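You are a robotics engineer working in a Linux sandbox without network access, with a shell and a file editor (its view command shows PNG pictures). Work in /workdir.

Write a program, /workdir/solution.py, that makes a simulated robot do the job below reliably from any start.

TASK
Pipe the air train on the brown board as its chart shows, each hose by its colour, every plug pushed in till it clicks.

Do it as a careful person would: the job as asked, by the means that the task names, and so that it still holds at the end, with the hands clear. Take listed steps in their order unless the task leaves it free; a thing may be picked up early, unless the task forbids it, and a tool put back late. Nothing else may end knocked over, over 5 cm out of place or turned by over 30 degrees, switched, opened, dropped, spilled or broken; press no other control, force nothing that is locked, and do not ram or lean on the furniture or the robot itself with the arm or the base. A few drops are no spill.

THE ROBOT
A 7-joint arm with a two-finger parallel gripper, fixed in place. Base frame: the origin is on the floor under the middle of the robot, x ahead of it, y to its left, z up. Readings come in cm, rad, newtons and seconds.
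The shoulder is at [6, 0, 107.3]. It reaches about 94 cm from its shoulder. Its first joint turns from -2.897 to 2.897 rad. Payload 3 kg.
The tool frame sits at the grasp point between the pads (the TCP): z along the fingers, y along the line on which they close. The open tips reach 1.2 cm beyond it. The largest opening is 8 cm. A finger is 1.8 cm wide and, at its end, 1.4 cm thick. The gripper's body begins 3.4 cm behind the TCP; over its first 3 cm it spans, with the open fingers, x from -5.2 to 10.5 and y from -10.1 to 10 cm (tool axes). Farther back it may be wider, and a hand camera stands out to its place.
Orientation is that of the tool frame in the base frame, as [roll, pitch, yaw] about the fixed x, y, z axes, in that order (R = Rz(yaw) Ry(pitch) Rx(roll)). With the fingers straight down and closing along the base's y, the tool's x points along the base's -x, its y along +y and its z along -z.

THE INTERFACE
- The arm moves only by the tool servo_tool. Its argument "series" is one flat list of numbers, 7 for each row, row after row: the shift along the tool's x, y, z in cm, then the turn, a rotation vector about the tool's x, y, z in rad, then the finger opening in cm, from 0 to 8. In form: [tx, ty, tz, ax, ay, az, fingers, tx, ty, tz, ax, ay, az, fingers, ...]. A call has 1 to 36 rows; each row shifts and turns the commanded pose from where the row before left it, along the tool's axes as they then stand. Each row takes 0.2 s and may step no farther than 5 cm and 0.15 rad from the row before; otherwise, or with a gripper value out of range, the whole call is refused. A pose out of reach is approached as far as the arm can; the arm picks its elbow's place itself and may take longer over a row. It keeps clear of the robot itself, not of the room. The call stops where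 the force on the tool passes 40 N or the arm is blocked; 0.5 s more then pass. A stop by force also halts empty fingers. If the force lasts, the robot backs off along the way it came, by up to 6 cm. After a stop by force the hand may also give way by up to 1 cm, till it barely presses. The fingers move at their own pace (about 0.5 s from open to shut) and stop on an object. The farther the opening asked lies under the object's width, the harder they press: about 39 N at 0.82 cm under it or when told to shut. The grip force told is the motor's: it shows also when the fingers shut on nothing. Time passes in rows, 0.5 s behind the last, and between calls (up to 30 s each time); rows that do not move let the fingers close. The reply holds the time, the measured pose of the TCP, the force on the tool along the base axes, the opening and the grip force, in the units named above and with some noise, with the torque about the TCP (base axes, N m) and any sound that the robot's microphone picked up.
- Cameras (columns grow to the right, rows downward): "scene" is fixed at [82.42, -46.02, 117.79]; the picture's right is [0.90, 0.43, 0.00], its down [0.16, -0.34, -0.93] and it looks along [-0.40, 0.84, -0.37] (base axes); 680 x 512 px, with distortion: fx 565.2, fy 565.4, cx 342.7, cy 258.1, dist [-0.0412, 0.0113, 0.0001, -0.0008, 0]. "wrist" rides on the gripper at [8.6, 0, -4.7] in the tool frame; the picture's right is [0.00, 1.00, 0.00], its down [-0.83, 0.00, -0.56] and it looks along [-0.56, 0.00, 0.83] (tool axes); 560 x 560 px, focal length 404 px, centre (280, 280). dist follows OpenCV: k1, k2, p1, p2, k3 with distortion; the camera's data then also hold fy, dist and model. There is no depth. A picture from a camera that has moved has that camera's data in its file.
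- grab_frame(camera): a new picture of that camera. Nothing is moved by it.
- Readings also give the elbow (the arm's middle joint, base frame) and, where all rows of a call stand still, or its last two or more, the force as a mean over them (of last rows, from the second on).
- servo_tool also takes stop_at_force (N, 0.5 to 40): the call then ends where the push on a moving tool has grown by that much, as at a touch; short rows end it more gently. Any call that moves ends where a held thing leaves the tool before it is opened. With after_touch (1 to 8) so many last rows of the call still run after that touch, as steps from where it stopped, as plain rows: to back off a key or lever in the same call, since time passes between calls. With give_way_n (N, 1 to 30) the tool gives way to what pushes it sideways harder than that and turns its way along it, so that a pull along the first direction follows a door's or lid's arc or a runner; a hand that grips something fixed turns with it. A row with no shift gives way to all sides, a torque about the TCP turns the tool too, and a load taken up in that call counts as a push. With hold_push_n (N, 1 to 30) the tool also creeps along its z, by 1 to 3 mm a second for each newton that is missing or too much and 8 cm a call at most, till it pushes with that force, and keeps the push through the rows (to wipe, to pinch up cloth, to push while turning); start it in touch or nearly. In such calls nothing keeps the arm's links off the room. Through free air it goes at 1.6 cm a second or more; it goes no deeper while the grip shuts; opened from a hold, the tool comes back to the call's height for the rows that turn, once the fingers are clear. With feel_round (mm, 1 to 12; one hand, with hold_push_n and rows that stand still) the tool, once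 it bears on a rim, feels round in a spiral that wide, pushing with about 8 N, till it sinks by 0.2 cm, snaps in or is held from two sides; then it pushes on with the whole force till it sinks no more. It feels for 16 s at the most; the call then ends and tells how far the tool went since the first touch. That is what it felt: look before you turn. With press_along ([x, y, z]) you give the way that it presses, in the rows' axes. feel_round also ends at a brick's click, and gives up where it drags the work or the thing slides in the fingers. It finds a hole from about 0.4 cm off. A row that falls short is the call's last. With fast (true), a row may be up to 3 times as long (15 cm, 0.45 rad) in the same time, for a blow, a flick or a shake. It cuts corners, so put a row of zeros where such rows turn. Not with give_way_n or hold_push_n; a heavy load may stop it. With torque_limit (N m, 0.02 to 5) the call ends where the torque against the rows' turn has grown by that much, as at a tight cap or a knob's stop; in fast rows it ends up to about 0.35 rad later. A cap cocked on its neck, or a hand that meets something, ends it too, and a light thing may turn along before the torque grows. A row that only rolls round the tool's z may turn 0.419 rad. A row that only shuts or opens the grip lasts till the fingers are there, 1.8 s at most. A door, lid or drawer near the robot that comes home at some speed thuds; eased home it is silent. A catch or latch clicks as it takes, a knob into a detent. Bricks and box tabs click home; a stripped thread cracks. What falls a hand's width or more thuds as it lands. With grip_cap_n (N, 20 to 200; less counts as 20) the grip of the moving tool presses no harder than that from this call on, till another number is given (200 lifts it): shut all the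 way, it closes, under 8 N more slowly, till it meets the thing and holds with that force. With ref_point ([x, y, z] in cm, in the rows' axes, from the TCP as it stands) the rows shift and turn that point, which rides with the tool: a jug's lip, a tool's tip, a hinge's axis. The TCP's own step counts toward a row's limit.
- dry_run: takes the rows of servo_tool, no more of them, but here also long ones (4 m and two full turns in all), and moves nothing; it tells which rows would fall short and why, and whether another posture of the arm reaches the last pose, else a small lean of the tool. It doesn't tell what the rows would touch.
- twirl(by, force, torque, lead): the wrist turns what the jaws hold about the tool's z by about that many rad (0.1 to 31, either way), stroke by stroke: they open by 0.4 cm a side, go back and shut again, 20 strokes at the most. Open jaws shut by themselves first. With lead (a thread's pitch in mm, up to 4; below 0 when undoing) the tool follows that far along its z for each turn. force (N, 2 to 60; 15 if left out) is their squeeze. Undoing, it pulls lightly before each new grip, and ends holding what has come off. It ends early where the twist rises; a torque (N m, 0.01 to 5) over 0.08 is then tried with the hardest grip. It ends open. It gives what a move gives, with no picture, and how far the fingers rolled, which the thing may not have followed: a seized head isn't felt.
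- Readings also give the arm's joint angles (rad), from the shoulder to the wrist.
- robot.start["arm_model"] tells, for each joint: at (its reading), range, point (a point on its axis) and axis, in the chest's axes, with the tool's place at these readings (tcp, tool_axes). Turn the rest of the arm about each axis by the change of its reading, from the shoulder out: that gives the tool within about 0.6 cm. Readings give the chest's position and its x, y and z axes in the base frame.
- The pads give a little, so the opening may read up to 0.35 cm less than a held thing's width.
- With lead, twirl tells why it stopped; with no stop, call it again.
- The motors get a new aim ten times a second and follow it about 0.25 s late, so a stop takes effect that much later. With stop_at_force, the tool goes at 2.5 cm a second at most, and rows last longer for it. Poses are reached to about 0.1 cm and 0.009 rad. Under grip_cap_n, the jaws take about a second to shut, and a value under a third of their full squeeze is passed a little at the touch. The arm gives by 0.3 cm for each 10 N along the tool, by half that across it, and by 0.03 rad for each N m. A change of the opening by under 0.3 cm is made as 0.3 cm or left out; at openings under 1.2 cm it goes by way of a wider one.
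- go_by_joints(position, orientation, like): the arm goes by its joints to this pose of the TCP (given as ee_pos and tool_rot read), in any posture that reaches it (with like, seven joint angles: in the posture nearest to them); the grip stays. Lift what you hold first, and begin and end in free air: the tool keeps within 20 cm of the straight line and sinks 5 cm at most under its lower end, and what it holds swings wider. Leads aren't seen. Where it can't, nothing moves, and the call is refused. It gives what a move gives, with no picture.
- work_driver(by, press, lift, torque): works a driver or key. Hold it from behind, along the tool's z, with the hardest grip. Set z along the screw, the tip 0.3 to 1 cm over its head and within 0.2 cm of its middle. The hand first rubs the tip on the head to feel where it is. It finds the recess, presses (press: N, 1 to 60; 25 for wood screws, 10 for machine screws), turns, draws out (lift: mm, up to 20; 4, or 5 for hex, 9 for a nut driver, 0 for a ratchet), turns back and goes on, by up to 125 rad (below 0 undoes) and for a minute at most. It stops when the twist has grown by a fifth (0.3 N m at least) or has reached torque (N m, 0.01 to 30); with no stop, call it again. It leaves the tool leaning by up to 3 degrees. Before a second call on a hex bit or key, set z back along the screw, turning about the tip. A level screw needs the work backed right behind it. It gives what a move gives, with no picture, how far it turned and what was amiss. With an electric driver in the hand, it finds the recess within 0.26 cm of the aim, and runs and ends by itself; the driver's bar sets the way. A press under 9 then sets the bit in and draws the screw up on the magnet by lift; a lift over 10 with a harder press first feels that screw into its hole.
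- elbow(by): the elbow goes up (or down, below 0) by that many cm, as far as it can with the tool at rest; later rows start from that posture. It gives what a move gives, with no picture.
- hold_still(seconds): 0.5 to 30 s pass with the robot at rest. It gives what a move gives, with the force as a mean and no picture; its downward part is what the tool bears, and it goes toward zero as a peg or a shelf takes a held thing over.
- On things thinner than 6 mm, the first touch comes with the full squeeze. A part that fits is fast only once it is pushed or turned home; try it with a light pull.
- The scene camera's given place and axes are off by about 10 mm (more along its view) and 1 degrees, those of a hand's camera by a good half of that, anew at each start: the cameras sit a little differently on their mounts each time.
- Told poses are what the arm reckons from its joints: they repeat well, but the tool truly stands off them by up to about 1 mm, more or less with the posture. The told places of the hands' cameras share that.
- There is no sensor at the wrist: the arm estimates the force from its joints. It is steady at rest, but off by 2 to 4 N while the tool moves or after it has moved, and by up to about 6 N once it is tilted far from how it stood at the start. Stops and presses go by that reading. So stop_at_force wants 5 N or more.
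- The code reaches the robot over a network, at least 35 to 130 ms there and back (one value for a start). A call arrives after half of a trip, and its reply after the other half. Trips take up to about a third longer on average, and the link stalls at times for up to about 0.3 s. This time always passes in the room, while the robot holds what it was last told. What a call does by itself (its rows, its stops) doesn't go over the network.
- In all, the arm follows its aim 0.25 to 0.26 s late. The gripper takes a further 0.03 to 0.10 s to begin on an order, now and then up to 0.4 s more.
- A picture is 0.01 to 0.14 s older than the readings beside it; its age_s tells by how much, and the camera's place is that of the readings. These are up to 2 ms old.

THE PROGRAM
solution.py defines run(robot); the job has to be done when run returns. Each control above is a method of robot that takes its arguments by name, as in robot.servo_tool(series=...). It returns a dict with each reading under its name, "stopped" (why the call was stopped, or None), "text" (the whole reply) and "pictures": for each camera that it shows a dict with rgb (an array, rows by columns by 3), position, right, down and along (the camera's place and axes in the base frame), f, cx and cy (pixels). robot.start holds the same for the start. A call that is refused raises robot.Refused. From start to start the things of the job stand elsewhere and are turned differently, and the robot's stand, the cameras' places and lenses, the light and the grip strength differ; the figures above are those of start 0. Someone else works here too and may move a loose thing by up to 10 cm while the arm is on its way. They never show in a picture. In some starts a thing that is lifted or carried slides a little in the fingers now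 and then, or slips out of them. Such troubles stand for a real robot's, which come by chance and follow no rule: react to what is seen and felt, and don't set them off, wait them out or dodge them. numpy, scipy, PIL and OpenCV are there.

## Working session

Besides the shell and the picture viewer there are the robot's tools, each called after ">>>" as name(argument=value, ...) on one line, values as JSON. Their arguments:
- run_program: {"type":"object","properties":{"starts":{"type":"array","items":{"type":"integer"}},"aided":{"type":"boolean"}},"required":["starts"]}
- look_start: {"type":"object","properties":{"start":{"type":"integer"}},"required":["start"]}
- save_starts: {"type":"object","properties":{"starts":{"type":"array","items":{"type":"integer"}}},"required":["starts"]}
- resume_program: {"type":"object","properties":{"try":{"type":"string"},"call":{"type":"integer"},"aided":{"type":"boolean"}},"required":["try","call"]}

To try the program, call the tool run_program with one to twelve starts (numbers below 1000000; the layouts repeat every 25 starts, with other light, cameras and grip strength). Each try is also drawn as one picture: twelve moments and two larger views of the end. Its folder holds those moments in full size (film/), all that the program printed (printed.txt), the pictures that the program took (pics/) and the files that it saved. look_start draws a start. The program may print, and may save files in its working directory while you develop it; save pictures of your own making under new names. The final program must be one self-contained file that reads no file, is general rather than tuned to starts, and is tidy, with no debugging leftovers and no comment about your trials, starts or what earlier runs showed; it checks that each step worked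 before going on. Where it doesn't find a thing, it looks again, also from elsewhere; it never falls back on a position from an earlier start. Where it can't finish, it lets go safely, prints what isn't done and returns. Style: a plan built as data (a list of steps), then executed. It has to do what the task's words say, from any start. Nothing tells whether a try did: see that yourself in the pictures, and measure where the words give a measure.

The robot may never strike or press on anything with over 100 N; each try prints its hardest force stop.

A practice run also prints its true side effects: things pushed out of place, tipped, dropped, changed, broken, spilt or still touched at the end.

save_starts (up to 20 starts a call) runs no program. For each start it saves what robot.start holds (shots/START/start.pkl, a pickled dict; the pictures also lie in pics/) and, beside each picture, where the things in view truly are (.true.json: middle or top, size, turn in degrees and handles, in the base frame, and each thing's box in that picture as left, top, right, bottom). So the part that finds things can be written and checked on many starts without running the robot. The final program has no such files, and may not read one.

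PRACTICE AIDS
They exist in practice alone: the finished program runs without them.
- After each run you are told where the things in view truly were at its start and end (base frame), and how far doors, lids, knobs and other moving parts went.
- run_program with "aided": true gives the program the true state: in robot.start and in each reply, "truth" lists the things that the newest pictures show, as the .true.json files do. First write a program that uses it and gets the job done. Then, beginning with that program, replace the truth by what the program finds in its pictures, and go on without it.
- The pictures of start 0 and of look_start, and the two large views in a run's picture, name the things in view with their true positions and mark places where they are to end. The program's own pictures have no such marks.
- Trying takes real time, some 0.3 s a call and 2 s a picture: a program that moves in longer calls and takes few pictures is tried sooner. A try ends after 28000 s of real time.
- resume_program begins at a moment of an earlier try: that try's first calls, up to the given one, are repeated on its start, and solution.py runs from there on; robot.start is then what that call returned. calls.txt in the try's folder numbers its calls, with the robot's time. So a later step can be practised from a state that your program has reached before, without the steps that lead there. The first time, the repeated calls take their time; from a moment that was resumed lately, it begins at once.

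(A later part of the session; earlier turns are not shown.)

>>> run_program(starts=[222,224,221,200,201,202,203,204,205,206,207,208])

```text
start 222: the program ran to its end; ended at 774 s after 536 calls; force stops 0; side effects: none; picture: runs/036_start222/film.png
truly, at the start (base frame, cm): blue air hose middle [73.7, 26.3, 74.4]; blue hose plug middle [66.4, 17.2, 74.7], turned -55.0 degrees; blue hose plug middle [65.3, 19.5, 74.7], turned -46.0 degrees; red air hose middle [21.5, 48.3, 74.4]; red hose plug middle [30.3, 40.3, 74.7], turned 30.0 degrees; red hose plug middle [26.0, 38.1, 74.7], turned 29.0 degrees; yellow air hose middle [43.2, 25.1, 74.4]; yellow hose plug middle [32.3, 29.6, 74.7], turned -131.0 degrees; yellow hose plug middle [35.6, 33.2, 74.7], turned -132.0 degrees; green air hose middle [73.4, 13.9, 74.4]; green hose plug middle [70.5, 2.4, 74.7], turned -31.0 degrees; green hose plug middle [66.5, 5.2, 74.7], turned -36.0 degrees; black air hose middle [22.3, 63.9, 76.9]; black hose plug middle [10.2, 58.9, 74.7], turned -52.0 degrees; air train chart middle [55.3, 62.5, 87.3], turned -56.0 degrees
truly, at the end (base frame, cm): blue air hose middle [39.1, 47.1, 96.2]; blue hose plug middle [43.9, 41.7, 86.2], turned 93.0 degrees; blue hose plug middle [35.2, 50.5, 84.6], turned 93.0 degrees; red air hose middle [47.2, 41.2, 94.4]; red hose plug middle [38.0, 47.8, 84.6], turned -12.0 degrees; red hose plug middle [53.5, 32.3, 86.2], turned -8.0 degrees; yellow air hose middle [51.3, 35.1, 95.9]; yellow hose plug middle [56.1, 29.6, 86.1], turned 94.0 degrees; yellow hose plug middle [47.4, 38.3, 84.1], turned 89.0 degrees; green air hose middle [55.3, 30.7, 94.3]; green hose plug middle [60.9, 24.8, 84.1],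 turned 96.0 degrees; green hose plug middle [50.0, 35.6, 84.2], turned 74.0 degrees; black air hose middle [33.6, 52.5, 92.8]; black hose plug middle [41.3, 44.4, 86.1], turned 46.0 degrees
red plug clicked into FOAM IN
red plug clicked into FLOW OUT
yellow plug clicked into FOAM OUT
yellow plug clicked into TRAP IN
green plug clicked into METER IN
green plug clicked into TRAP OUT
blue plug clicked into DRYER OUT
blue plug clicked into FLOW IN
black plug clicked into DRYER IN
all nine plugs are in

start 224: the program ran to its end; ended at 720 s after 511 calls; force stops 0; side effects: none; picture: runs/036_start224/film.png
truly, at the start (base frame, cm): blue air hose middle [74.8, 20.3, 74.6]; blue hose plug middle [67.4, 11.3, 75.3], turned 41.0 degrees; blue hose plug middle [66.8, 13.6, 74.9], turned 30.0 degrees; red air hose middle [36.2, 43.9, 74.4]; red hose plug middle [44.6, 35.4, 74.7], turned 16.0 degrees; red hose plug middle [40.0, 33.6, 74.7], turned 20.0 degrees; yellow air hose middle [61.1, 14.8, 74.4]; yellow hose plug middle [52.0, 22.0, 74.7], turned -144.0 degrees; yellow hose plug middle [55.9, 24.9, 74.7], turned -156.0 degrees; green air hose middle [81.7, 9.8, 74.4]; green hose plug middle [78.2, -1.8, 74.7], turned -39.0 degrees; green hose plug middle [74.7, 1.7, 74.7], turned -29.0 degrees; black air hose middle [30.3, 65.7, 76.9]
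truly, at the end (base frame, cm): blue air hose middle [47.3, 46.9, 96.2]; blue hose plug middle [42.3, 50.5, 84.6], turned -144.0 degrees; blue hose plug middle [51.0, 41.7, 86.1], turned -148.0 degrees; red air hose middle [53.7, 40.9, 94.5]; red hose plug middle [45.0, 47.8, 84.6], turned -13.0 degrees; red hose plug middle [60.5, 32.3, 86.1], turned -1.0 degrees; yellow air hose middle [59.0, 35.2, 95.9]; yellow hose plug middle [63.2, 29.6, 86.1], turned 93.0 degrees; yellow hose plug middle [54.4, 38.3, 84.1], turned 99.0 degrees; green air hose middle [62.5, 30.8, 94.7]; green hose plug middle [67.9, 24.8, 84.1], turned 94.0 degrees; green hose plug middle [57.1, 35.6, 84.1], turned 109.0 degrees; black air hose middle [42.1, 52.9, 92.4]; black hose plug middle [48.3, 44.4, 86.1], turned 27.0 degrees
red plug clicked into FOAM IN
red plug clicked into FLOW OUT
yellow plug clicked into FOAM OUT
yellow plug clicked into TRAP IN
green plug clicked into METER IN
green plug clicked into TRAP OUT
blue plug clicked into FLOW IN
blue plug clicked into DRYER OUT
black plug clicked into DRYER IN
all nine plugs are in

start 221: the program ran to its end; ended at 807 s after 584 calls; force stops 0; side effects: none; picture: runs/036_start221/film.png
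truly, at the start (base frame, cm): blue air hose middle [67.1, -36.4, 74.4]; blue hose plug middle [55.6, -38.0, 74.7], turned -101.0 degrees; blue hose plug middle [56.3, -36.1, 74.7], turned -87.0 degrees; red air hose middle [58.8, 14.2, 74.4]; red hose plug middle [60.4, 2.4, 74.7], turned -10.0 degrees; red hose plug middle [55.6, 3.5, 74.7], turned -12.0 degrees; yellow air hose middle [60.1, -26.5, 74.4]; yellow hose plug middle [55.5, -15.5, 74.7], turned 179.0 degrees; yellow hose plug middle [60.4, -15.5, 74.7], turned -174.0 degrees; green air hose middle [71.4, -43.7, 74.4]; green hose plug middle [62.1, -51.0, 74.7], turned -71.0 degrees; green hose plug middle [60.7, -46.4, 74.7], turned -71.0 degrees; black air hose middle [70.5, 31.0, 77.0]; black hose plug middle [58.6, 39.6, 74.7], turned -108.0 degrees
truly, at the end (base frame, cm): blue air hose middle [72.3, 6.1, 95.4]; blue hose plug middle [70.6, -1.6, 86.1], turned 138.0 degrees; blue hose plug middle [70.6, 10.8, 84.6], turned 65.0 degrees; red air hose middle [72.5, -4.2, 94.8]; red hose plug middle [70.6, -15.0, 86.2], turned -37.0 degrees; red hose plug middle [70.6, 6.9, 84.7], turned -49.0 degrees; yellow air hose middle [71.0, -11.5, 95.9]; yellow hose plug middle [70.6, -18.8, 86.1], turned 50.0 degrees; yellow hose plug middle [70.6, -6.4, 84.2], turned 48.0 degrees; green air hose middle [71.2, -18.1, 93.8]; green hose plug middle [70.6, -10.3, 84.2], turned -104.0 degrees; green hose plug middle [70.6, -25.5, 84.1], turned -1.0 degrees; black air hose middle [71.4, 13.3, 92.9]; black hose plug middle [70.6, 2.3, 86.1], turned 2.0 degrees
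red plug clicked into FLOW OUT
red plug clicked into FOAM IN
yellow plug clicked into FOAM OUT
yellow plug clicked into TRAP IN
green plug clicked into METER IN
green plug clicked into TRAP OUT
blue plug clicked into DRYER OUT
blue plug clicked into DRYER OUT
blue plug clicked into DRYER OUT
blue plug clicked into FLOW IN
black plug clicked into DRYER IN
all nine plugs are in

start 200: the program ran to its end; ended at 1001 s after 700 calls; force stops 0; side effects: none; picture: runs/036_start200/film.png
truly, at the start (base frame, cm): blue air hose middle [80.5, 24.2, 74.5]; blue hose plug middle [71.1, 16.7, 74.8], turned 25.0 degrees; blue hose plug middle [69.5, 22.2, 74.7], turned -93.0 degrees; red air hose middle [25.3, 37.2, 74.4]; red hose plug middle [35.7, 31.5, 74.7], turned 43.0 degrees; red hose plug middle [32.0, 28.3, 74.7], turned 42.0 degrees; yellow air hose middle [50.7, 21.1, 74.4]; yellow hose plug middle [39.4, 24.6, 74.7], turned -125.0 degrees; yellow hose plug middle [42.4, 28.4, 74.7], turned -127.0 degrees; green air hose middle [73.0, 17.6, 75.2]; green hose plug middle [72.5, 6.1, 74.8], turned -1.0 degrees; green hose plug middle [68.9, 8.0, 74.9], turned -17.0 degrees; black air hose middle [23.8, 64.0, 76.9]; black hose plug middle [12.1, 59.5, 74.7], turned -55.0 degrees
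truly, at the end (base frame, cm): blue air hose middle [39.5, 47.6, 96.2]; blue hose plug middle [43.9, 41.8, 86.2], turned 93.0 degrees; blue hose plug middle [35.2, 50.5, 84.6], turned 94.0 degrees; red air hose middle [47.1, 41.7, 94.6]; red hose plug middle [53.5, 32.3, 86.2], turned 98.0 degrees; red hose plug middle [37.9, 47.8, 84.6], turned 79.0 degrees; yellow air hose middle [51.3, 35.1, 95.9]; yellow hose plug middle [56.1, 29.6, 86.1], turned 94.0 degrees; yellow hose plug middle [47.4, 38.3, 84.1], turned 89.0 degrees; green air hose middle [55.5, 31.7, 94.4]; green hose plug middle [60.9, 24.9, 84.1], turned 118.0 degrees; green hose plug middle [50.0, 35.6, 84.1], turned 78.0 degrees; black air hose middle [34.2, 52.8, 92.5]; black hose plug middle [41.3, 44.5, 86.1], turned 49.0 degrees
red plug clicked into FOAM IN
red plug clicked into FLOW OUT
yellow plug clicked into FOAM OUT
yellow plug clicked into TRAP IN
green plug clicked into METER IN
green plug clicked into METER IN
green plug clicked into METER IN
green plug clicked into METER IN
green plug clicked into METER IN
pipe the green hose: its second plug stays out of the hand's reach
green plug clicked into TRAP OUT
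blue plug clicked into DRYER OUT
blue plug clicked into FLOW IN
black plug clicked into DRYER IN
all nine plugs are in

start 201: the program ran to its end; ended at 763 s after 566 calls; force stops 0; side effects: none; picture: runs/036_start201/film.png
truly, at the start (base frame, cm): blue air hose middle [69.4, 10.8, 74.4]; blue hose plug middle [61.3, 1.9, 74.7], turned -63.0 degrees; blue hose plug middle [59.4, 6.4, 74.7], turned -59.0 degrees; red air hose middle [20.3, 52.0, 74.4]; red hose plug middle [29.2, 44.2, 74.7], turned 31.0 degrees; red hose plug middle [24.9, 41.9, 74.7], turned 30.0 degrees; yellow air hose middle [45.7, 27.4, 74.4]; yellow hose plug middle [34.9, 30.9, 74.7], turned -118.0 degrees; yellow hose plug middle [37.3, 35.1, 74.7], turned -129.0 degrees; green air hose middle [71.6, 14.2, 74.9]; green hose plug middle [69.9, 2.1, 74.8], turned 69.0 degrees; green hose plug middle [64.1, 5.9, 74.8], turned 61.0 degrees; black air hose middle [21.0, 64.0, 76.9]
truly, at the end (base frame, cm): blue air hose middle [39.2, 47.2, 96.2]; blue hose plug middle [43.9, 41.7, 86.2], turned 94.0 degrees; blue hose plug middle [35.2, 50.5, 84.6], turned 91.0 degrees; red air hose middle [47.2, 41.0, 94.6]; red hose plug middle [38.0, 47.8, 84.6], turned -32.0 degrees; red hose plug middle [53.5, 32.3, 86.2], turned -46.0 degrees; yellow air hose middle [52.8, 35.5, 95.8]; yellow hose plug middle [56.1, 29.6, 86.1], turned 95.0 degrees; yellow hose plug middle [47.4, 38.3, 84.2], turned 105.0 degrees; green air hose middle [55.6, 31.5, 94.3]; green hose plug middle [60.9, 24.9, 84.1], turned 94.0 degrees; green hose plug middle [50.1, 35.6, 84.1], turned 71.0 degrees; black air hose middle [33.3, 52.4, 93.0]; black hose plug middle [41.3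, 44.4, 86.1], turned 47.0 degrees
red plug clicked into FOAM IN
pipe the red hose: the open hand stopped short of its grasp
red plug clicked into FOAM IN
red plug clicked into FLOW OUT
yellow plug clicked into FOAM OUT
yellow plug clicked into TRAP IN
green plug clicked into METER IN
green plug clicked into TRAP OUT
blue plug clicked into DRYER OUT
blue plug clicked into FLOW IN
black plug clicked into DRYER IN
all nine plugs are in

start 202: the program ran to its end; ended at 824 s after 562 calls; force stops 0; side effects: none; picture: runs/036_start202/film.png
truly, at the start (base frame, cm): blue air hose middle [84.5, 12.9, 74.4]; blue hose plug middle [74.7, 6.1, 74.7], turned -93.0 degrees; blue hose plug middle [73.5, 10.9, 74.7], turned -73.0 degrees; red air hose middle [29.4, 37.3, 74.4]; red hose plug middle [39.1, 30.6, 74.7], turned 37.0 degrees; red hose plug middle [35.1, 27.8, 74.7], turned 36.0 degrees; yellow air hose middle [52.2, 18.8, 74.4]; yellow hose plug middle [40.6, 21.1, 74.7], turned -120.0 degrees; yellow hose plug middle [43.2, 25.2, 74.7], turned -121.0 degrees; green air hose middle [73.9, 7.6, 75.2]; green hose plug middle [69.1, -1.9, 74.7], turned -41.0 degrees; green hose plug middle [65.0, 0.5, 74.7], turned -28.0 degrees; black air hose middle [29.3, 58.9, 77.0]; black hose plug middle [15.4, 59.0, 74.7], turned -58.0 degrees
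truly, at the end (base frame, cm): blue air hose middle [46.8, 41.9, 94.1]; blue hose plug middle [51.0, 34.7, 86.2], turned 81.0 degrees; blue hose plug middle [42.3, 43.4, 84.6], turned -91.0 degrees; red air hose middle [54.1, 34.2, 94.5]; red hose plug middle [45.0, 40.7, 84.6], turned -9.0 degrees; red hose plug middle [60.5, 25.2, 86.2], turned -11.0 degrees; yellow air hose middle [58.4, 28.0, 95.9]; yellow hose plug middle [63.2, 22.5, 86.1], turned 95.0 degrees; yellow hose plug middle [54.5, 31.2, 84.2], turned 99.0 degrees; green air hose middle [61.5, 21.9, 93.3]; green hose plug middle [57.1, 28.5, 84.2], turned 2.0 degrees; green hose plug middle [67.9, 17.8, 84.1], turned 40.0 degrees; black air hose middle [44.8, 45.2, 90.6]; black hose plug middle [48.3, 37.3, 86.1], turned 46.0 degrees
red plug clicked into FOAM IN
red plug clicked into FLOW OUT
yellow plug clicked into FOAM OUT
yellow plug clicked into TRAP IN
green plug clicked into METER IN
green plug clicked into TRAP OUT
blue plug clicked into DRYER OUT
blue plug clicked into FLOW IN
black plug clicked into DRYER IN
all nine plugs are in

start 203: the program ran to its end; ended at 762 s after 555 calls; force stops 0; side effects: none; picture: runs/036_start203/film.png
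truly, at the start (base frame, cm): blue air hose middle [65.6, 38.8, 74.4]; blue hose plug middle [62.1, 27.5, 74.7], turned -35.0 degrees; blue hose plug middle [58.3, 30.4, 74.7], turned -37.0 degrees; red air hose middle [14.6, 56.4, 74.4]; red hose plug middle [25.5, 51.7, 74.7], turned 49.0 degrees; red hose plug middle [22.2, 48.2, 74.7], turned 48.0 degrees; yellow air hose middle [41.3, 31.8, 74.4]; yellow hose plug middle [31.4, 38.4, 74.7], turned -142.0 degrees; yellow hose plug middle [35.4, 41.2, 74.7], turned -143.0 degrees; green air hose middle [65.7, 25.7, 74.4]; green hose plug middle [59.7, 15.5, 74.7], turned -49.0 degrees; green hose plug middle [56.6, 19.3, 74.7], turned -50.0 degrees; black air hose middle [14.8, 77.1, 76.9]; black hose plug middle [2.7, 70.7, 74.7], turned -57.0 degrees
truly, at the end (base frame, cm): blue air hose middle [31.8, 60.9, 96.2]; blue hose plug middle [36.9, 55.9, 86.1], turned 92.0 degrees; blue hose plug middle [28.1, 64.6, 84.6], turned 87.0 degrees; red air hose middle [39.1, 55.4, 95.0]; red hose plug middle [46.4, 46.4, 86.2], turned 96.0 degrees; red hose plug middle [30.9, 61.9, 84.6], turned 89.0 degrees; yellow air hose middle [44.1, 49.2, 95.9]; yellow hose plug middle [49.1, 43.7, 86.1], turned 95.0 degrees; yellow hose plug middle [40.4, 52.5, 84.2], turned 92.0 degrees; green air hose middle [48.5, 45.1, 94.8]; green hose plug middle [53.8, 39.0, 84.1], turned 95.0 degrees; green hose plug middle [43.0, 49.8, 84.1], turned 88.0 degrees; black air hose middle [24.1, 65.5, 92.4]; black hose plug middle [34.2, 58.6, 86.1], turned 45.0 degrees
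red plug clicked into FOAM IN
red plug clicked into FLOW OUT
yellow plug clicked into FOAM OUT
yellow plug clicked into TRAP IN
blue plug clicked into DRYER OUT
blue plug clicked into FLOW IN
green plug clicked into METER IN
green plug clicked into TRAP OUT
black plug clicked into DRYER IN
all nine plugs are in

start 204: the program ran to its end; ended at 930 s after 673 calls; force stops 1, the hardest at 40 N; side effects: none; picture: runs/036_start204/film.png
truly, at the start (base frame, cm): blue air hose middle [66.5, 9.2, 74.6]; blue hose plug middle [56.6, 2.5, 74.8], turned -49.0 degrees; blue hose plug middle [55.7, 7.5, 74.8], turned -68.0 degrees; red air hose middle [21.4, 43.4, 74.4]; red hose plug middle [28.2, 33.5, 74.7], turned 5.0 degrees; red hose plug middle [23.4, 32.7, 74.7], turned 10.0 degrees; yellow air hose middle [44.5, 21.1, 74.4]; yellow hose plug middle [33.5, 25.2, 74.7], turned -129.0 degrees; yellow hose plug middle [36.5, 29.0, 74.7], turned -133.0 degrees; green air hose middle [70.6, 2.4, 75.0]; green hose plug middle [68.4, -8.6, 75.0], turned 154.0 degrees; green hose plug middle [66.6, -7.6, 74.8], turned 159.0 degrees; black air hose middle [18.2, 59.2, 76.9]; black hose plug middle [5.2, 53.3, 74.7], turned -68.0 degrees; air train chart middle [49.0, 56.8, 87.3], turned -37.0 degrees
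truly, at the end (base frame, cm): blue air hose middle [35.0, 43.0, 95.4]; blue hose plug middle [40.4, 38.2, 86.1], turned -156.0 degrees; blue hose plug middle [31.7, 46.9, 84.6], turned -172.0 degrees; red air hose middle [42.9, 37.2, 94.5]; red hose plug middle [34.4, 44.2, 84.6], turned -11.0 degrees; red hose plug middle [49.9, 28.7, 86.1], turned 4.0 degrees; yellow air hose middle [48.0, 31.5, 95.9]; yellow hose plug middle [52.6, 26.0, 86.1], turned 95.0 degrees; yellow hose plug middle [43.8, 34.8, 84.1], turned 96.0 degrees; green air hose middle [52.0, 27.8, 94.6]; green hose plug middle [57.3, 21.3, 84.1], turned 133.0 degrees; green hose plug middle [46.6, 32.1, 84.1], turned 95.0 degrees; black air hose middle [26.3, 46.6, 91.0]; black hose plug middle [37.7, 40.9, 86.1], turned 47.0 degrees
red plug clicked into FOAM IN
red plug clicked into FLOW OUT
yellow plug clicked into FOAM OUT
yellow plug clicked into TRAP IN
pipe the green hose: a move ended early (the held thing left the tool; the commanded pose is now the measured one)
green plug clicked into METER IN
green plug clicked into METER IN
green plug clicked into TRAP OUT
blue plug clicked into DRYER OUT
blue plug clicked into FLOW IN
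black plug clicked into DRYER IN
all nine plugs are in

start 205: the program ran to its end; ended at 766 s after 564 calls; force stops 0; side effects: none; picture: runs/036_start205/film.png
truly, at the start (base frame, cm): blue air hose middle [78.7, 26.3, 74.4]; blue hose plug middle [75.9, 14.7, 74.7], turned -32.0 degrees; blue hose plug middle [71.9, 17.5, 74.7], turned -33.0 degrees; red air hose middle [31.1, 41.6, 74.4]; red hose plug middle [40.3, 34.1, 74.7], turned 33.0 degrees; red hose plug middle [36.1, 31.6, 74.7], turned 32.0 degrees; yellow air hose middle [53.4, 14.4, 74.4]; yellow hose plug middle [46.1, 23.7, 74.7], turned -163.0 degrees; yellow hose plug middle [50.7, 25.1, 74.7], turned -162.0 degrees; green air hose middle [84.4, 13.2, 74.4]; green hose plug middle [81.2, 1.8, 74.7], turned -34.0 degrees; green hose plug middle [77.3, 4.7, 74.7], turned -35.0 degrees; black air hose middle [29.4, 65.0, 76.9]; black hose plug middle [15.2, 63.6, 74.7], turned -67.0 degrees; air train chart middle [63.9, 67.1, 87.3], turned -60.0 degrees
truly, at the end (base frame, cm): blue air hose middle [46.9, 48.1, 95.9]; blue hose plug middle [51.0, 41.7, 86.1], turned 142.0 degrees; blue hose plug middle [42.3, 50.5, 84.6], turned 79.0 degrees; red air hose middle [54.9, 42.0, 94.4]; red hose plug middle [60.6, 32.3, 86.2], turned 97.0 degrees; red hose plug middle [45.1, 47.8, 84.7], turned 76.0 degrees; yellow air hose middle [58.3, 35.0, 95.9]; yellow hose plug middle [63.2, 29.6, 86.1], turned 94.0 degrees; yellow hose plug middle [54.5, 38.3, 84.2], turned 96.0 degrees; green air hose middle [62.9, 31.4, 94.2]; green hose plug middle [67.9, 24.8, 84.1], turned 98.0 degrees; green hose plug middle [57.1, 35.6, 84.2], turned 74.0 degrees; black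 air hose middle [41.1, 52.9, 92.8]; black hose plug middle [48.3, 44.4, 86.1], turned 46.0 degrees
red plug clicked into FOAM IN
red plug clicked into FLOW OUT
yellow plug clicked into FOAM OUT
yellow plug clicked into TRAP IN
green plug clicked into METER IN
green plug clicked into TRAP OUT
blue plug clicked into DRYER OUT
blue plug clicked into DRYER OUT
blue plug clicked into FLOW IN
black plug clicked into DRYER IN
all nine plugs are in

start 206: the program ran to its end; ended at 144 s after 220 calls; force stops 1, the hardest at 53 N; side effects: none; picture: runs/036_start206/film.png
truly, at the start (base frame, cm): blue air hose middle [75.1, 15.5, 74.4]; blue hose plug middle [72.6, 4.6, 74.8], turned -95.0 degrees; blue hose plug middle [68.2, 6.4, 74.8], turned -101.0 degrees; red air hose middle [31.5, 33.8, 74.4]; red hose plug middle [40.8, 26.4, 74.7], turned 34.0 degrees; red hose plug middle [36.6, 23.9, 74.7], turned 32.0 degrees; yellow air hose middle [62.5, 7.6, 74.4]; yellow hose plug middle [53.1, 13.1, 74.7], turned -122.0 degrees; yellow hose plug middle [56.0, 17.1, 74.7], turned 116.0 degrees; green air hose middle [79.1, 7.6, 74.4]; green hose plug middle [80.1, -4.2, 74.7], turned -14.0 degrees; green hose plug middle [75.4, -2.8, 74.7], turned -13.0 degrees; black air hose middle [30.1, 56.8, 76.9]; black hose plug middle [18.0, 52.1, 74.7], turned -56.0 degrees; air train chart middle [58.4, 57.4, 87.3], turned -46.0 degrees
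truly, at the end (base frame, cm): blue air hose middle [75.1, 15.5, 74.4]; blue hose plug middle [72.6, 4.6, 74.8], turned -95.0 degrees; blue hose plug middle [68.2, 6.4, 74.8], turned -101.0 degrees; red air hose middle [31.5, 33.8, 74.4]; red hose plug middle [40.8, 26.4, 74.7], turned 34.0 degrees; red hose plug middle [36.6, 23.9, 74.7], turned 32.0 degrees; yellow air hose middle [62.5, 7.6, 74.4]; yellow hose plug middle [53.1, 13.1, 74.7], turned -122.0 degrees; yellow hose plug middle [56.0, 17.1, 74.7], turned 116.0 degrees; green air hose middle [79.1, 7.6, 74.4]; green hose plug middle [80.1, -4.2, 74.7], turned -14.0 degrees; green hose plug middle [75.4, -2.8, 74.7], turned -13.0 degrees; black air hose middle [30.1, 56.8, 76.9]; black hose plug middle [18.0, 52.1, 74.7], turned -56.0 degrees
find the board: a move ended early (the force on the tool passed its limit at 53 N (the readings are from after the stop); the commanded pose is now the measured one)
find the board: a move ended early (the arm was blocked (hand on something outside); the commanded pose is now the measured one)
not done: red in FLOW OUT, red in FOAM IN, yellow in FOAM OUT, yellow in TRAP IN, green in TRAP OUT, green in METER IN, blue in DRYER OUT, blue in FLOW IN, black in DRYER IN

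start 207: the program ran to its end; ended at 802 s after 565 calls; force stops 0; side effects: none; picture: runs/036_start207/film.png
truly, at the start (base frame, cm): blue air hose middle [80.5, 16.8, 74.6]; blue hose plug middle [71.3, 9.3, 74.8], turned 28.0 degrees; blue hose plug middle [70.0, 13.6, 74.8], turned 29.0 degrees; red air hose middle [28.3, 45.0, 74.4]; red hose plug middle [35.8, 35.5, 74.7], turned 3.0 degrees; red hose plug middle [31.0, 34.9, 74.7], turned 8.0 degrees; yellow air hose middle [45.5, 18.4, 74.4]; yellow hose plug middle [35.9, 25.4, 74.7], turned -145.0 degrees; yellow hose plug middle [40.0, 28.1, 74.7], turned -145.0 degrees; green air hose middle [77.5, 12.0, 74.7]; green hose plug middle [77.3, 0.2, 74.8], turned -11.0 degrees; green hose plug middle [72.4, 2.0, 74.8], turned -17.0 degrees; black air hose middle [24.3, 60.5, 77.0]; black hose plug middle [10.2, 56.8, 74.7], turned -59.0 degrees; air train chart middle [61.6, 63.2, 87.3], turned -45.0 degrees
truly, at the end (base frame, cm): blue air hose middle [42.5, 43.3, 96.2]; blue hose plug middle [47.5, 38.2, 86.1], turned 91.0 degrees; blue hose plug middle [38.8, 46.9, 84.6], turned 91.0 degrees; red air hose middle [49.2, 37.8, 95.1]; red hose plug middle [57.0, 28.8, 86.2], turned 87.0 degrees; red hose plug middle [41.5, 44.2, 84.6], turned 79.0 degrees; yellow air hose middle [54.8, 31.4, 95.9]; yellow hose plug middle [59.7, 26.0, 86.1], turned 95.0 degrees; yellow hose plug middle [51.0, 34.8, 84.1], turned 97.0 degrees; green air hose middle [59.1, 27.5, 94.8]; green hose plug middle [64.4, 21.3, 84.1], turned 96.0 degrees; green hose plug middle [53.6, 32.1, 84.1], turned 90.0 degrees; black air hose middle [36.5, 48.8, 93.0]; black hose plug middle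 [44.8, 40.9, 86.1], turned 49.0 degrees
red plug clicked into FOAM IN
red plug clicked into FLOW OUT
yellow plug clicked into FOAM OUT
yellow plug clicked into TRAP IN
blue plug clicked into DRYER OUT
blue plug clicked into FLOW IN
green plug clicked into METER IN
green plug clicked into TRAP OUT
black plug clicked into DRYER IN
all nine plugs are in

start 208: the program ran to its end; ended at 763 s after 543 calls; force stops 0; side effects: none; picture: runs/036_start208/film.png
truly, at the start (base frame, cm): blue air hose middle [60.2, 15.4, 74.5]; blue hose plug middle [48.4, 14.6, 74.8], turned 12.0 degrees; blue hose plug middle [50.0, 12.1, 74.8], turned 5.0 degrees; red air hose middle [20.0, 43.9, 74.4]; red hose plug middle [30.8, 39.1, 74.7], turned 48.0 degrees; red hose plug middle [27.4, 35.6, 74.7], turned 47.0 degrees; yellow air hose middle [47.5, 23.6, 74.4]; yellow hose plug middle [37.7, 30.3, 74.7], turned -143.0 degrees; yellow hose plug middle [41.6, 33.1, 74.7], turned -144.0 degrees; green air hose middle [70.1, 11.8, 74.4]; green hose plug middle [67.6, 0.5, 74.7], turned -32.0 degrees; green hose plug middle [65.8, 1.9, 74.7], turned -20.0 degrees; black air hose middle [21.4, 64.3, 76.9]
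truly, at the end (base frame, cm): blue air hose middle [39.6, 46.3, 96.3]; blue hose plug middle [35.2, 50.4, 84.6], turned -88.0 degrees; blue hose plug middle [43.9, 41.7, 86.2], turned -86.0 degrees; red air hose middle [47.3, 41.7, 94.6]; red hose plug middle [53.5, 32.3, 86.2], turned 97.0 degrees; red hose plug middle [37.9, 47.8, 84.6], turned 66.0 degrees; yellow air hose middle [51.4, 35.2, 95.9]; yellow hose plug middle [56.1, 29.6, 86.1], turned 93.0 degrees; yellow hose plug middle [47.4, 38.3, 84.2], turned 90.0 degrees; green air hose middle [55.7, 32.0, 94.3]; green hose plug middle [60.9, 24.8, 84.1], turned 95.0 degrees; green hose plug middle [50.0, 35.6, 84.1], turned 76.0 degrees; black air hose middle [33.1, 52.3, 93.0]; black hose plug middle [41.2, 44.4, 86.1], turned 45.0 degrees
red plug clicked into FOAM IN
red plug clicked into FLOW OUT
yellow plug clicked into FOAM OUT
yellow plug clicked into TRAP IN
green plug clicked into METER IN
green plug clicked into TRAP OUT
blue plug clicked into DRYER OUT
blue plug clicked into FLOW IN
black plug clicked into DRYER IN
all nine plugs are in
```

View /workdir/runs/036_start206/film.png

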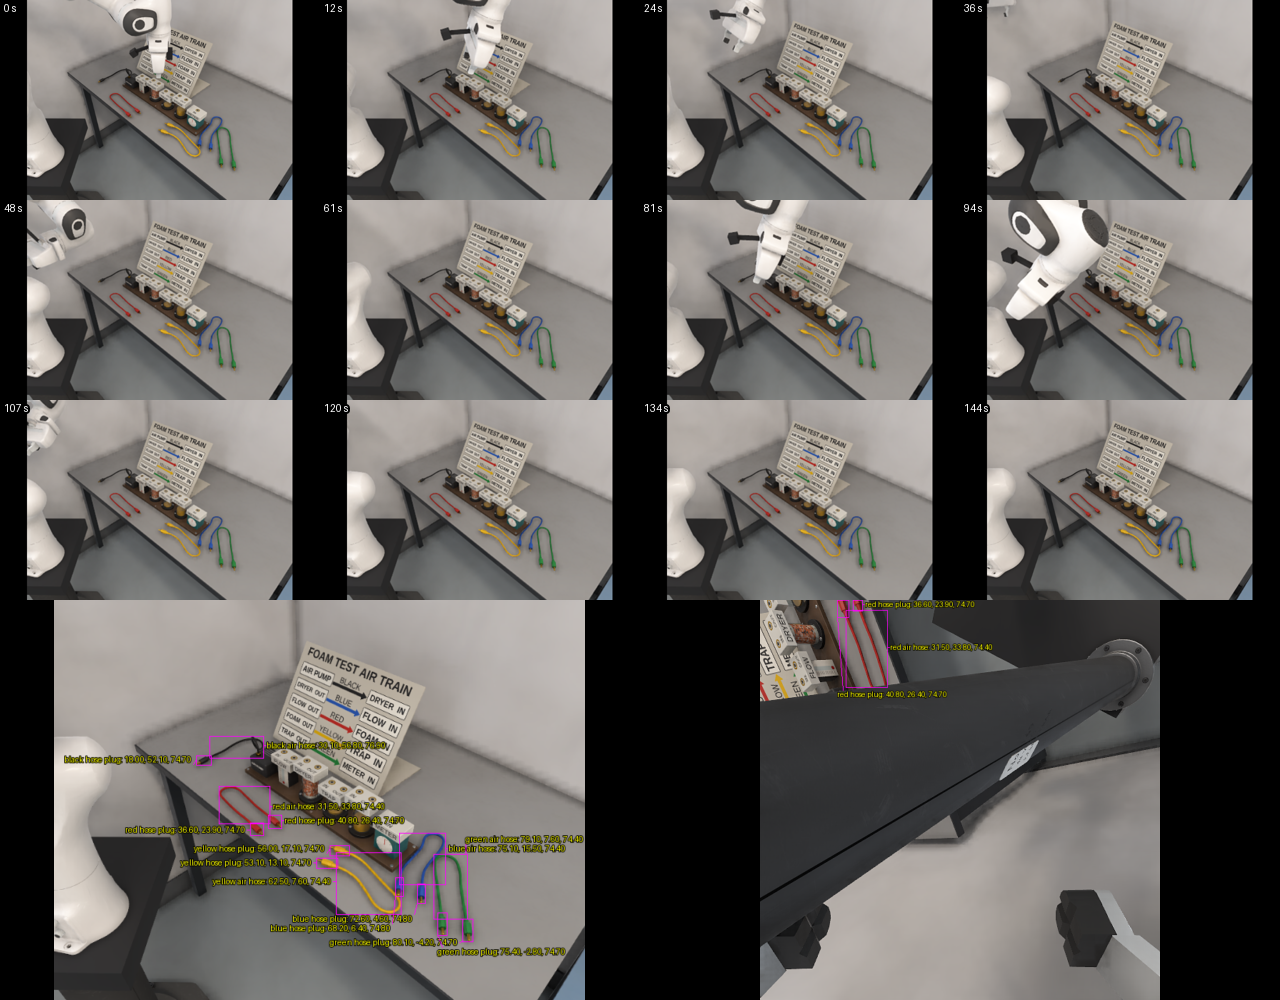

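```bash
cd /workdir; ls runs/036_start206 runs/036_start206/pics | head -80; cut -c1-220 runs/036_start206/calls.txt | head -120
```

```text
runs/036_start206:
calls.txt
film
film.png
pics
printed.txt
solution.py

runs/036_start206/pics:
000_scene.json
000_scene.png
000_wrist.json
000_wrist.png
003_wrist.json
003_wrist.png
007_wrist.json
007_wrist.png
011_wrist.json
011_wrist.png
016_wrist.json
016_wrist.png
022_wrist.json
022_wrist.png
028_wrist.json
028_wrist.png
037_wrist.json
037_wrist.png
110_wrist.json
110_wrist.png
114_wrist.json
114_wrist.png
117_wrist.json
117_wrist.png
122_wrist.json
122_wrist.png
128_wrist.json
128_wrist.png
134_wrist.json
134_wrist.png
141_wrist.json
141_wrist.png
1 1.7 s go_by_joints
2 2.9 s hold_still
3 2.9 s grab_frame
4 4.3 s go_by_joints
5 5.5 s hold_still
6 5.6 s grab_frame
7 6.6 s go_by_joints
8 9.1 s go_by_joints
9 10.3 s hold_still
10 10.3 s grab_frame
11 12.2 s go_by_joints
12 14.2 s go_by_joints
13 15.3 s hold_still
14 15.4 s grab_frame
15 17.8 s go_by_joints
16 19.1 s go_by_joints
17 20.2 s go_by_joints
18 21.4 s hold_still
19 21.5 s grab_frame
20 23.9 s go_by_joints
21 25.5 s go_by_joints
22 27.1 s go_by_joints
23 28.3 s hold_still
24 28.4 s grab_frame
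25 30.1 s go_by_joints
26 31.6 s go_by_joints
27 33.3 s go_by_joints
28 34.8 s go_by_joints
29 35.9 s go_by_joints
30 37.0 s hold_still
31 37.1 s grab_frame
32 39.0 s go_by_joints
33 40.2 s go_by_joints
34 43.4 s servo_tool
35 44.4 s servo_tool
36 45.4 s servo_tool
37 46.5 s servo_tool
38 47.5 s servo_tool
39 48.5 s servo_tool
40 49.5 s servo_tool
41 50.9 s go_by_joints
42 52.1 s go_by_joints
43 53.1 s go_by_joints
44 55.7 s servo_tool
45 59.0 s servo_tool
46 60.0 s servo_tool
47 61.0 s servo_tool
48 62.1 s servo_tool
49 63.1 s servo_tool
50 64.1 s servo_tool
51 65.2 s servo_tool
52 67.9 s go_by_joints
53 70.0 s go_by_joints
54 71.0 s go_by_joints
55 72.2 s hold_still
56 72.2 s grab_frame
57 73.9 s go_by_joints
58 75.1 s hold_still
59 75.2 s grab_frame
60 77.3 s go_by_joints
61 78.4 s hold_still
62 78.5 s grab_frame
63 80.6 s go_by_joints
64 82.1 s go_by_joints
65 83.3 s hold_still
66 83.5 s grab_frame
67 85.5 s go_by_joints
68 87.7 s go_by_joints
69 88.6 s go_by_joints
70 89.8 s hold_still
71 89.8 s grab_frame
72 91.9 s go_by_joints
73 94.0 s go_by_joints
74 95.5 s go_by_joints
75 96.7 s hold_still
76 96.8 s grab_frame
77 98.7 s go_by_joints
78 100.8 s go_by_joints
79 102.7 s go_by_joints
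80 104.1 s go_by_joints
81 105.3 s hold_still
82 105.3 s grab_frame
83 107.4 s go_by_joints
84 108.5 s go_by_joints
85 111.5 s servo_tool
86 112.5 s servo_tool
87 113.5 s servo_tool
88 114.4 s servo_tool
89 115.4 s servo_tool
90 116.5 s servo_tool
91 117.5 s servo_tool
92 119.1 s go_by_joints
93 120.1 s servo_tool
94 124.5 s go_by_joints
95 125.7 s go_by_joints
96 126.8 s go_by_joints
97 128.3 s servo_tool
98 129.4 s servo_tool
99 130.5 s servo_tool
100 131.6 s servo_tool
101 132.6 s servo_tool
102 133.7 s servo_tool
103 134.8 s servo_tool
104 136.0 s servo_tool
105 137.1 s servo_tool
106 138.1 s servo_tool
107 139.2 s servo_tool
108 140.3 s servo_tool
109 141.4 s servo_tool
110 142.4 s servo_tool
111 143.6 s go_by_joints
```

```bash
cd /workdir && cat dev/src/f_arm*.py
```

```text
# ---------------------------------------------------------------- moving

SAME = Pose(np.zeros(3), np.eye(3))
# The forearm as balls: how far back from the wrist, how far out along the wrist's axis, and the radius.
FOREARM = np.array([(0, 0, 5.5), (0, 7.5, 5.7), (9, 9, 3.7), (16, 7, 3.7), (22, 0, 6.5), (30, 0, 6.5)])

# A joint path, how far the arm keeps from everything along it, and its cost.
Route = namedtuple("Route", "Q room cost")


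def rest_of(keys, here):
    """Of the key poses between the first and the last, those that still lie ahead."""
    apart = [np.linalg.norm(np.linspace(a.p, b.p, 9) - here.p, axis=1).min() for a, b in zip(keys, keys[1:])]
    return keys[1 + np.argmin(apart):-1]


class Arm:
    """The robot, with all poses in one working frame: first its base's, then the board's."""

    def __init__(self, robot):
        self.robot, self.reading = robot, robot.start
        self.mount, self.camera_offsets = SAME, []
        self.opening = 8.0
        self.arches, self.sounds = {}, ""
        self.work_in(SAME)

    def work_in(self, origin):
        self.origin, self.kinematics = origin, Kinematics(self.robot.start, origin)
        self.solids = np.array([(-150, 150, -150, 150, 0, TABLE + 12)]) if origin is SAME else SOLIDS

    @property
    def pose(self):
        told = Pose(np.array(self.reading["ee_pos"]), Rot.from_euler("xyz", self.reading["tool_rot"]).as_matrix())
        return compose(inverse(self.origin), told)

    @property
    def joints(self):
        return np.array(self.reading["joint angles"])

    @property
    def width(self):
        return self.reading["opening"]

    def order(self, control, **arguments):
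        """Calls one of the robot's controls, and keeps its readings and what was heard."""
        self.reading = getattr(self.robot, control)(**arguments)
        self.sounds += "".join(line for line in self.reading["text"].splitlines() if line.startswith("heard"))

    def servo(self, rows, **options):
        """Runs rows of shifts and turns; true if nothing stopped them."""
        for first in range(0, len(rows), 36):
            series = [float(x) for row in rows[first:first + 36] for x in (*row, self.opening)]
            self.order("servo_tool", series=series, **options)
            if self.reading["stopped"]:
                return False
        return True

    def line(self, poses, step=2.0, **options):
        """Moves the tool straight from pose to pose; true if nothing stopped it."""
        rows, at = [], self.pose
        for goal in poses:
            for pose in between(at, goal, step, 0.1):
                shift = compose(inverse(at), pose)
                rows.append([*shift.p, *Rot.from_matrix(shift.R).as_rotvec()])
                at = pose
        return self.servo(rows, **options)

    def grip(self, opening):
        if opening != self.opening:
            self.opening = opening
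            self.servo([np.zeros(6)])

    def view(self):
        self.order("hold_still", seconds=0.6)
        picture = self.robot.grab_frame(camera="wrist")["pictures"]["wrist"]
        told = compose(inverse(self.origin), told_pose(picture))
        self.camera_offsets.append(compose(inverse(told), self.pose))
        offset = Pose(np.median([x.p for x in self.camera_offsets], 0),
                      Rot.from_matrix([x.R for x in self.camera_offsets]).mean().as_matrix())
        return View(picture, compose(told, self.mount), compose(told, offset), self.width)

    def arch_boxes(self, but=None, height=99):
        """Boxes round the hoses that stand up from the board, up to that height."""
        return [np.c_[np.r_[line.min(0)[:2] - 1.5, 0], np.minimum(line.max(0) + 1.5, [99, 99, height])].ravel()
                for colour, line in self.arches.items() if colour != but]

    def link_room(self, Q, boxes):
        """For each posture, how far wrist and elbow keep from the workplace, and the forearm from these boxes too."""
        p, R, P, A = self.kinematics.forward(Q)
        wrist = p[:, None] - np.array([[13.5], [22]]) * R[:, None, :, 2]
        forearm = P[:, 5:6] - FOREARM[:, :1] * A[:, 4:5] + FOREARM[:, 1:2] * A[:, 5:6]
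        return np.c_[gap(wrist, self.solids) - 5.5, gap(P[:, 3], self.solids) - 8.5,
                     gap(forearm, np.vstack([self.solids, *boxes])) - FOREARM[:, 2]].min(1)

    def path_room(self, Q, hand, boxes):
        """For each posture, how far arm and hand keep from the workplace and these boxes; None if not far enough.

        Near its ends, a path may be as tight as they are.
        """
        p, R, _, _ = self.kinematics.forward(Q)
        room = np.minimum(gap(placed(hand, p, R), np.vstack([self.solids, *boxes])).min(1), self.link_room(Q, boxes))
        along = np.r_[0, np.cumsum(np.linalg.norm(np.diff(p, axis=0), axis=1))]
        needed = np.minimum(room[0] + 0.1 * along, room[-1] + 0.1 * (along[-1] - along)) - 0.3
        return room if (room >= np.minimum(needed, 1.2)).all() else None

    def is_free(self, q):
        """Whether a posture keeps clear of the joints' stops, the workplace and the plugs that stand in it."""
        return self.kinematics.margin(q) > 0.12 and self.link_room(q, self.arch_boxes(height=16)) > 0.5

    def postures(self, pose):
        return list(filter(self.is_free, self.kinematics.postures(pose))) if self.kinematics.may_reach(pose) else []

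    def entries(self, before, pose):
        """Free postures at the first pose from which the tool can go straight on to the second."""
        found = [self.kinematics.nudged(q, before) for q in self.postures(pose)]
        return [q for q in found if self.is_free(q) and np.linalg.norm(self.kinematics.forward(q)[0] - before.p) < 0.1]

    def paths(self, first, keys, lasts, steady):
        """Joint paths through the key poses, the cheapest first: each with its cost and how far the tool turns off."""
        poses = [pose for a, b in zip(keys, keys[1:]) for pose in between(a, b, 4.0, 0.2)]
        found = []
        for last in lasts:
            count = max(1, int(np.abs(last - first).max() / 0.25 / len(poses)))
            fine = [x for a, b in zip([keys[0]] + poses, poses) for x in between(a, b, 4.0 / count, 0.2 / count)]
            Q, cost = self.kinematics.follow(fine, first, last, steady)
            off = Rot.from_matrix(self.kinematics.forward(Q)[1] @ np.array([x.R.T for x in fine]))
            found.append((np.vstack([first, Q]), cost, off.magnitude().max()))
        return sorted(found, key=lambda path: path[1])

    def route(self, first, ways, lasts, load=(), hose=None):
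        """The first way of key poses on which the arm is clear of all but the hose that it holds, or None.

        A held hose is kept steady if it can be, and never twisted if its other end is fast.
        Where no way is clear, the arm may brush the standing hoses.
        """
        hand, brushing = np.vstack([hand_points(1.5 if hose else self.opening), *load]), None
        for rank, (steady, keys) in enumerate(product([True, False] if hose else [False], ways)):
            for Q, cost, off in self.paths(first, keys, lasts, steady):
                if cost > 400 or np.abs(np.diff(Q, axis=0)).max() > 1.2 or (hose in self.arches and off > 1.2):
                    continue
                if (room := self.path_room(Q, hand, self.arch_boxes(hose))) is not None:
                    return Route(Q, room, cost + 15 * rank)
                if not brushing and (room := self.path_room(Q, hand, self.arch_boxes(hose, 15))) is not None:
                    brushing = Route(Q, room, cost + 200)
        return brushing

    def entries_for(self, grasp, ways, hose, load=()):
        """Postures before a grasp from which the hose can be carried on by one of the ways, the best first."""
        lasts = self.postures(ways[0][-1])[:4]
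        routes = [(q, self.route(self.kinematics.nudged(q, ways[0][0]), ways, lasts, load, hose))
                  for q in self.entries(grasp.before, grasp.pose)[:6 * bool(lasts)]]
        return [q for q, _ in sorted((x for x in routes if x[1]), key=lambda x: x[1].cost)]

    def detours(self, goal):
        """Ways to the goal: straight, then ever farther round by the front and over the top."""
        yield []
        if self.solids is SOLIDS:
            for front, height in [(-13, 14), (-17, 22), (99, 24), (-22, 34), (99, 44)]:
                yield [Pose(np.array([p[0], min(p[1], front), max(p[2], height)]), R) for p, R in (self.pose, goal)]

    def travel(self, goal, ways=None, postures=None, load=(), hose=None):
        """Goes to the goal by the joints, through the poses of one of the ways."""
        lasts = (postures or self.postures(goal))[:8]
        for _ in range(7):
            keyed = [[self.pose, *way, goal] for way in ways or self.detours(goal)]
            if not (route := self.route(self.joints, keyed, lasts, load, hose)):
                break
            if self._follow(route.Q, goal, np.clip(route.room - 0.8, 0.4, 2.0 if hose else 4.0)):
                return
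            ways = ways and [rest_of(keys, self.pose) for keys in keyed]
        raise NoWay("the arm finds no clear way to its next pose")

    def _follow(self, Q, goal, leeway):
        """Runs a joint path in a few straight pieces that stray no more than leeway; false if the arm left it."""
        p, R, _, _ = self.kinematics.forward(Q)
        poses = [*map(Pose, p[:-1], R[:-1]), goal]
        corners = np.array([[0, -10, -4], [0, 10, -4], [10, 0, -5], [0, 0, 2.0]])
        planned, i = placed(corners, p, R), 0
        while i < len(Q) - 1:
            j = i + 1
            while j + 1 < len(Q) and np.abs(Q[j + 1] - Q[i]).max() < 1.3:
                straight = placed(corners, *self.kinematics.forward(np.linspace(Q[i], Q[j + 1], j + 2 - i))[:2])
                if (np.linalg.norm(straight - planned[i:j + 2], axis=2).max(1) > leeway[i:j + 2]).any():
                    break
                j += 1
            # With the upper arm upright, the robot may settle in quite another posture.
            while i + 1 < j < len(Q) - 1 and abs(Q[j, 1]) < 0.06:
                j -= 1
            while j > i and not self._go(poses[j], Q[j]):
                j = (i + j) // 2
            if j == i:
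                j += 1
                self.line([poses[j]], step=1.5, stop_at_force=15)
            if self.reading["stopped"]:
                raise Trouble(f"a move ended early ({self.reading['stopped']})")
            if np.abs(self.joints - Q[j]).max() > 0.6 or np.linalg.norm(self.pose.p - poses[j].p) > 1:
                return False
            i = j
        return True

    def _go(self, pose, posture):
        """One move by the joints; false if the robot refuses it."""
        p, R = compose(self.origin, pose)
        with suppress(self.robot.Refused):
            self.order("go_by_joints", position=p.tolist(), orientation=Rot.from_matrix(R).as_euler("xyz").tolist(),
                       like=posture.tolist())
            return True
        return False
```

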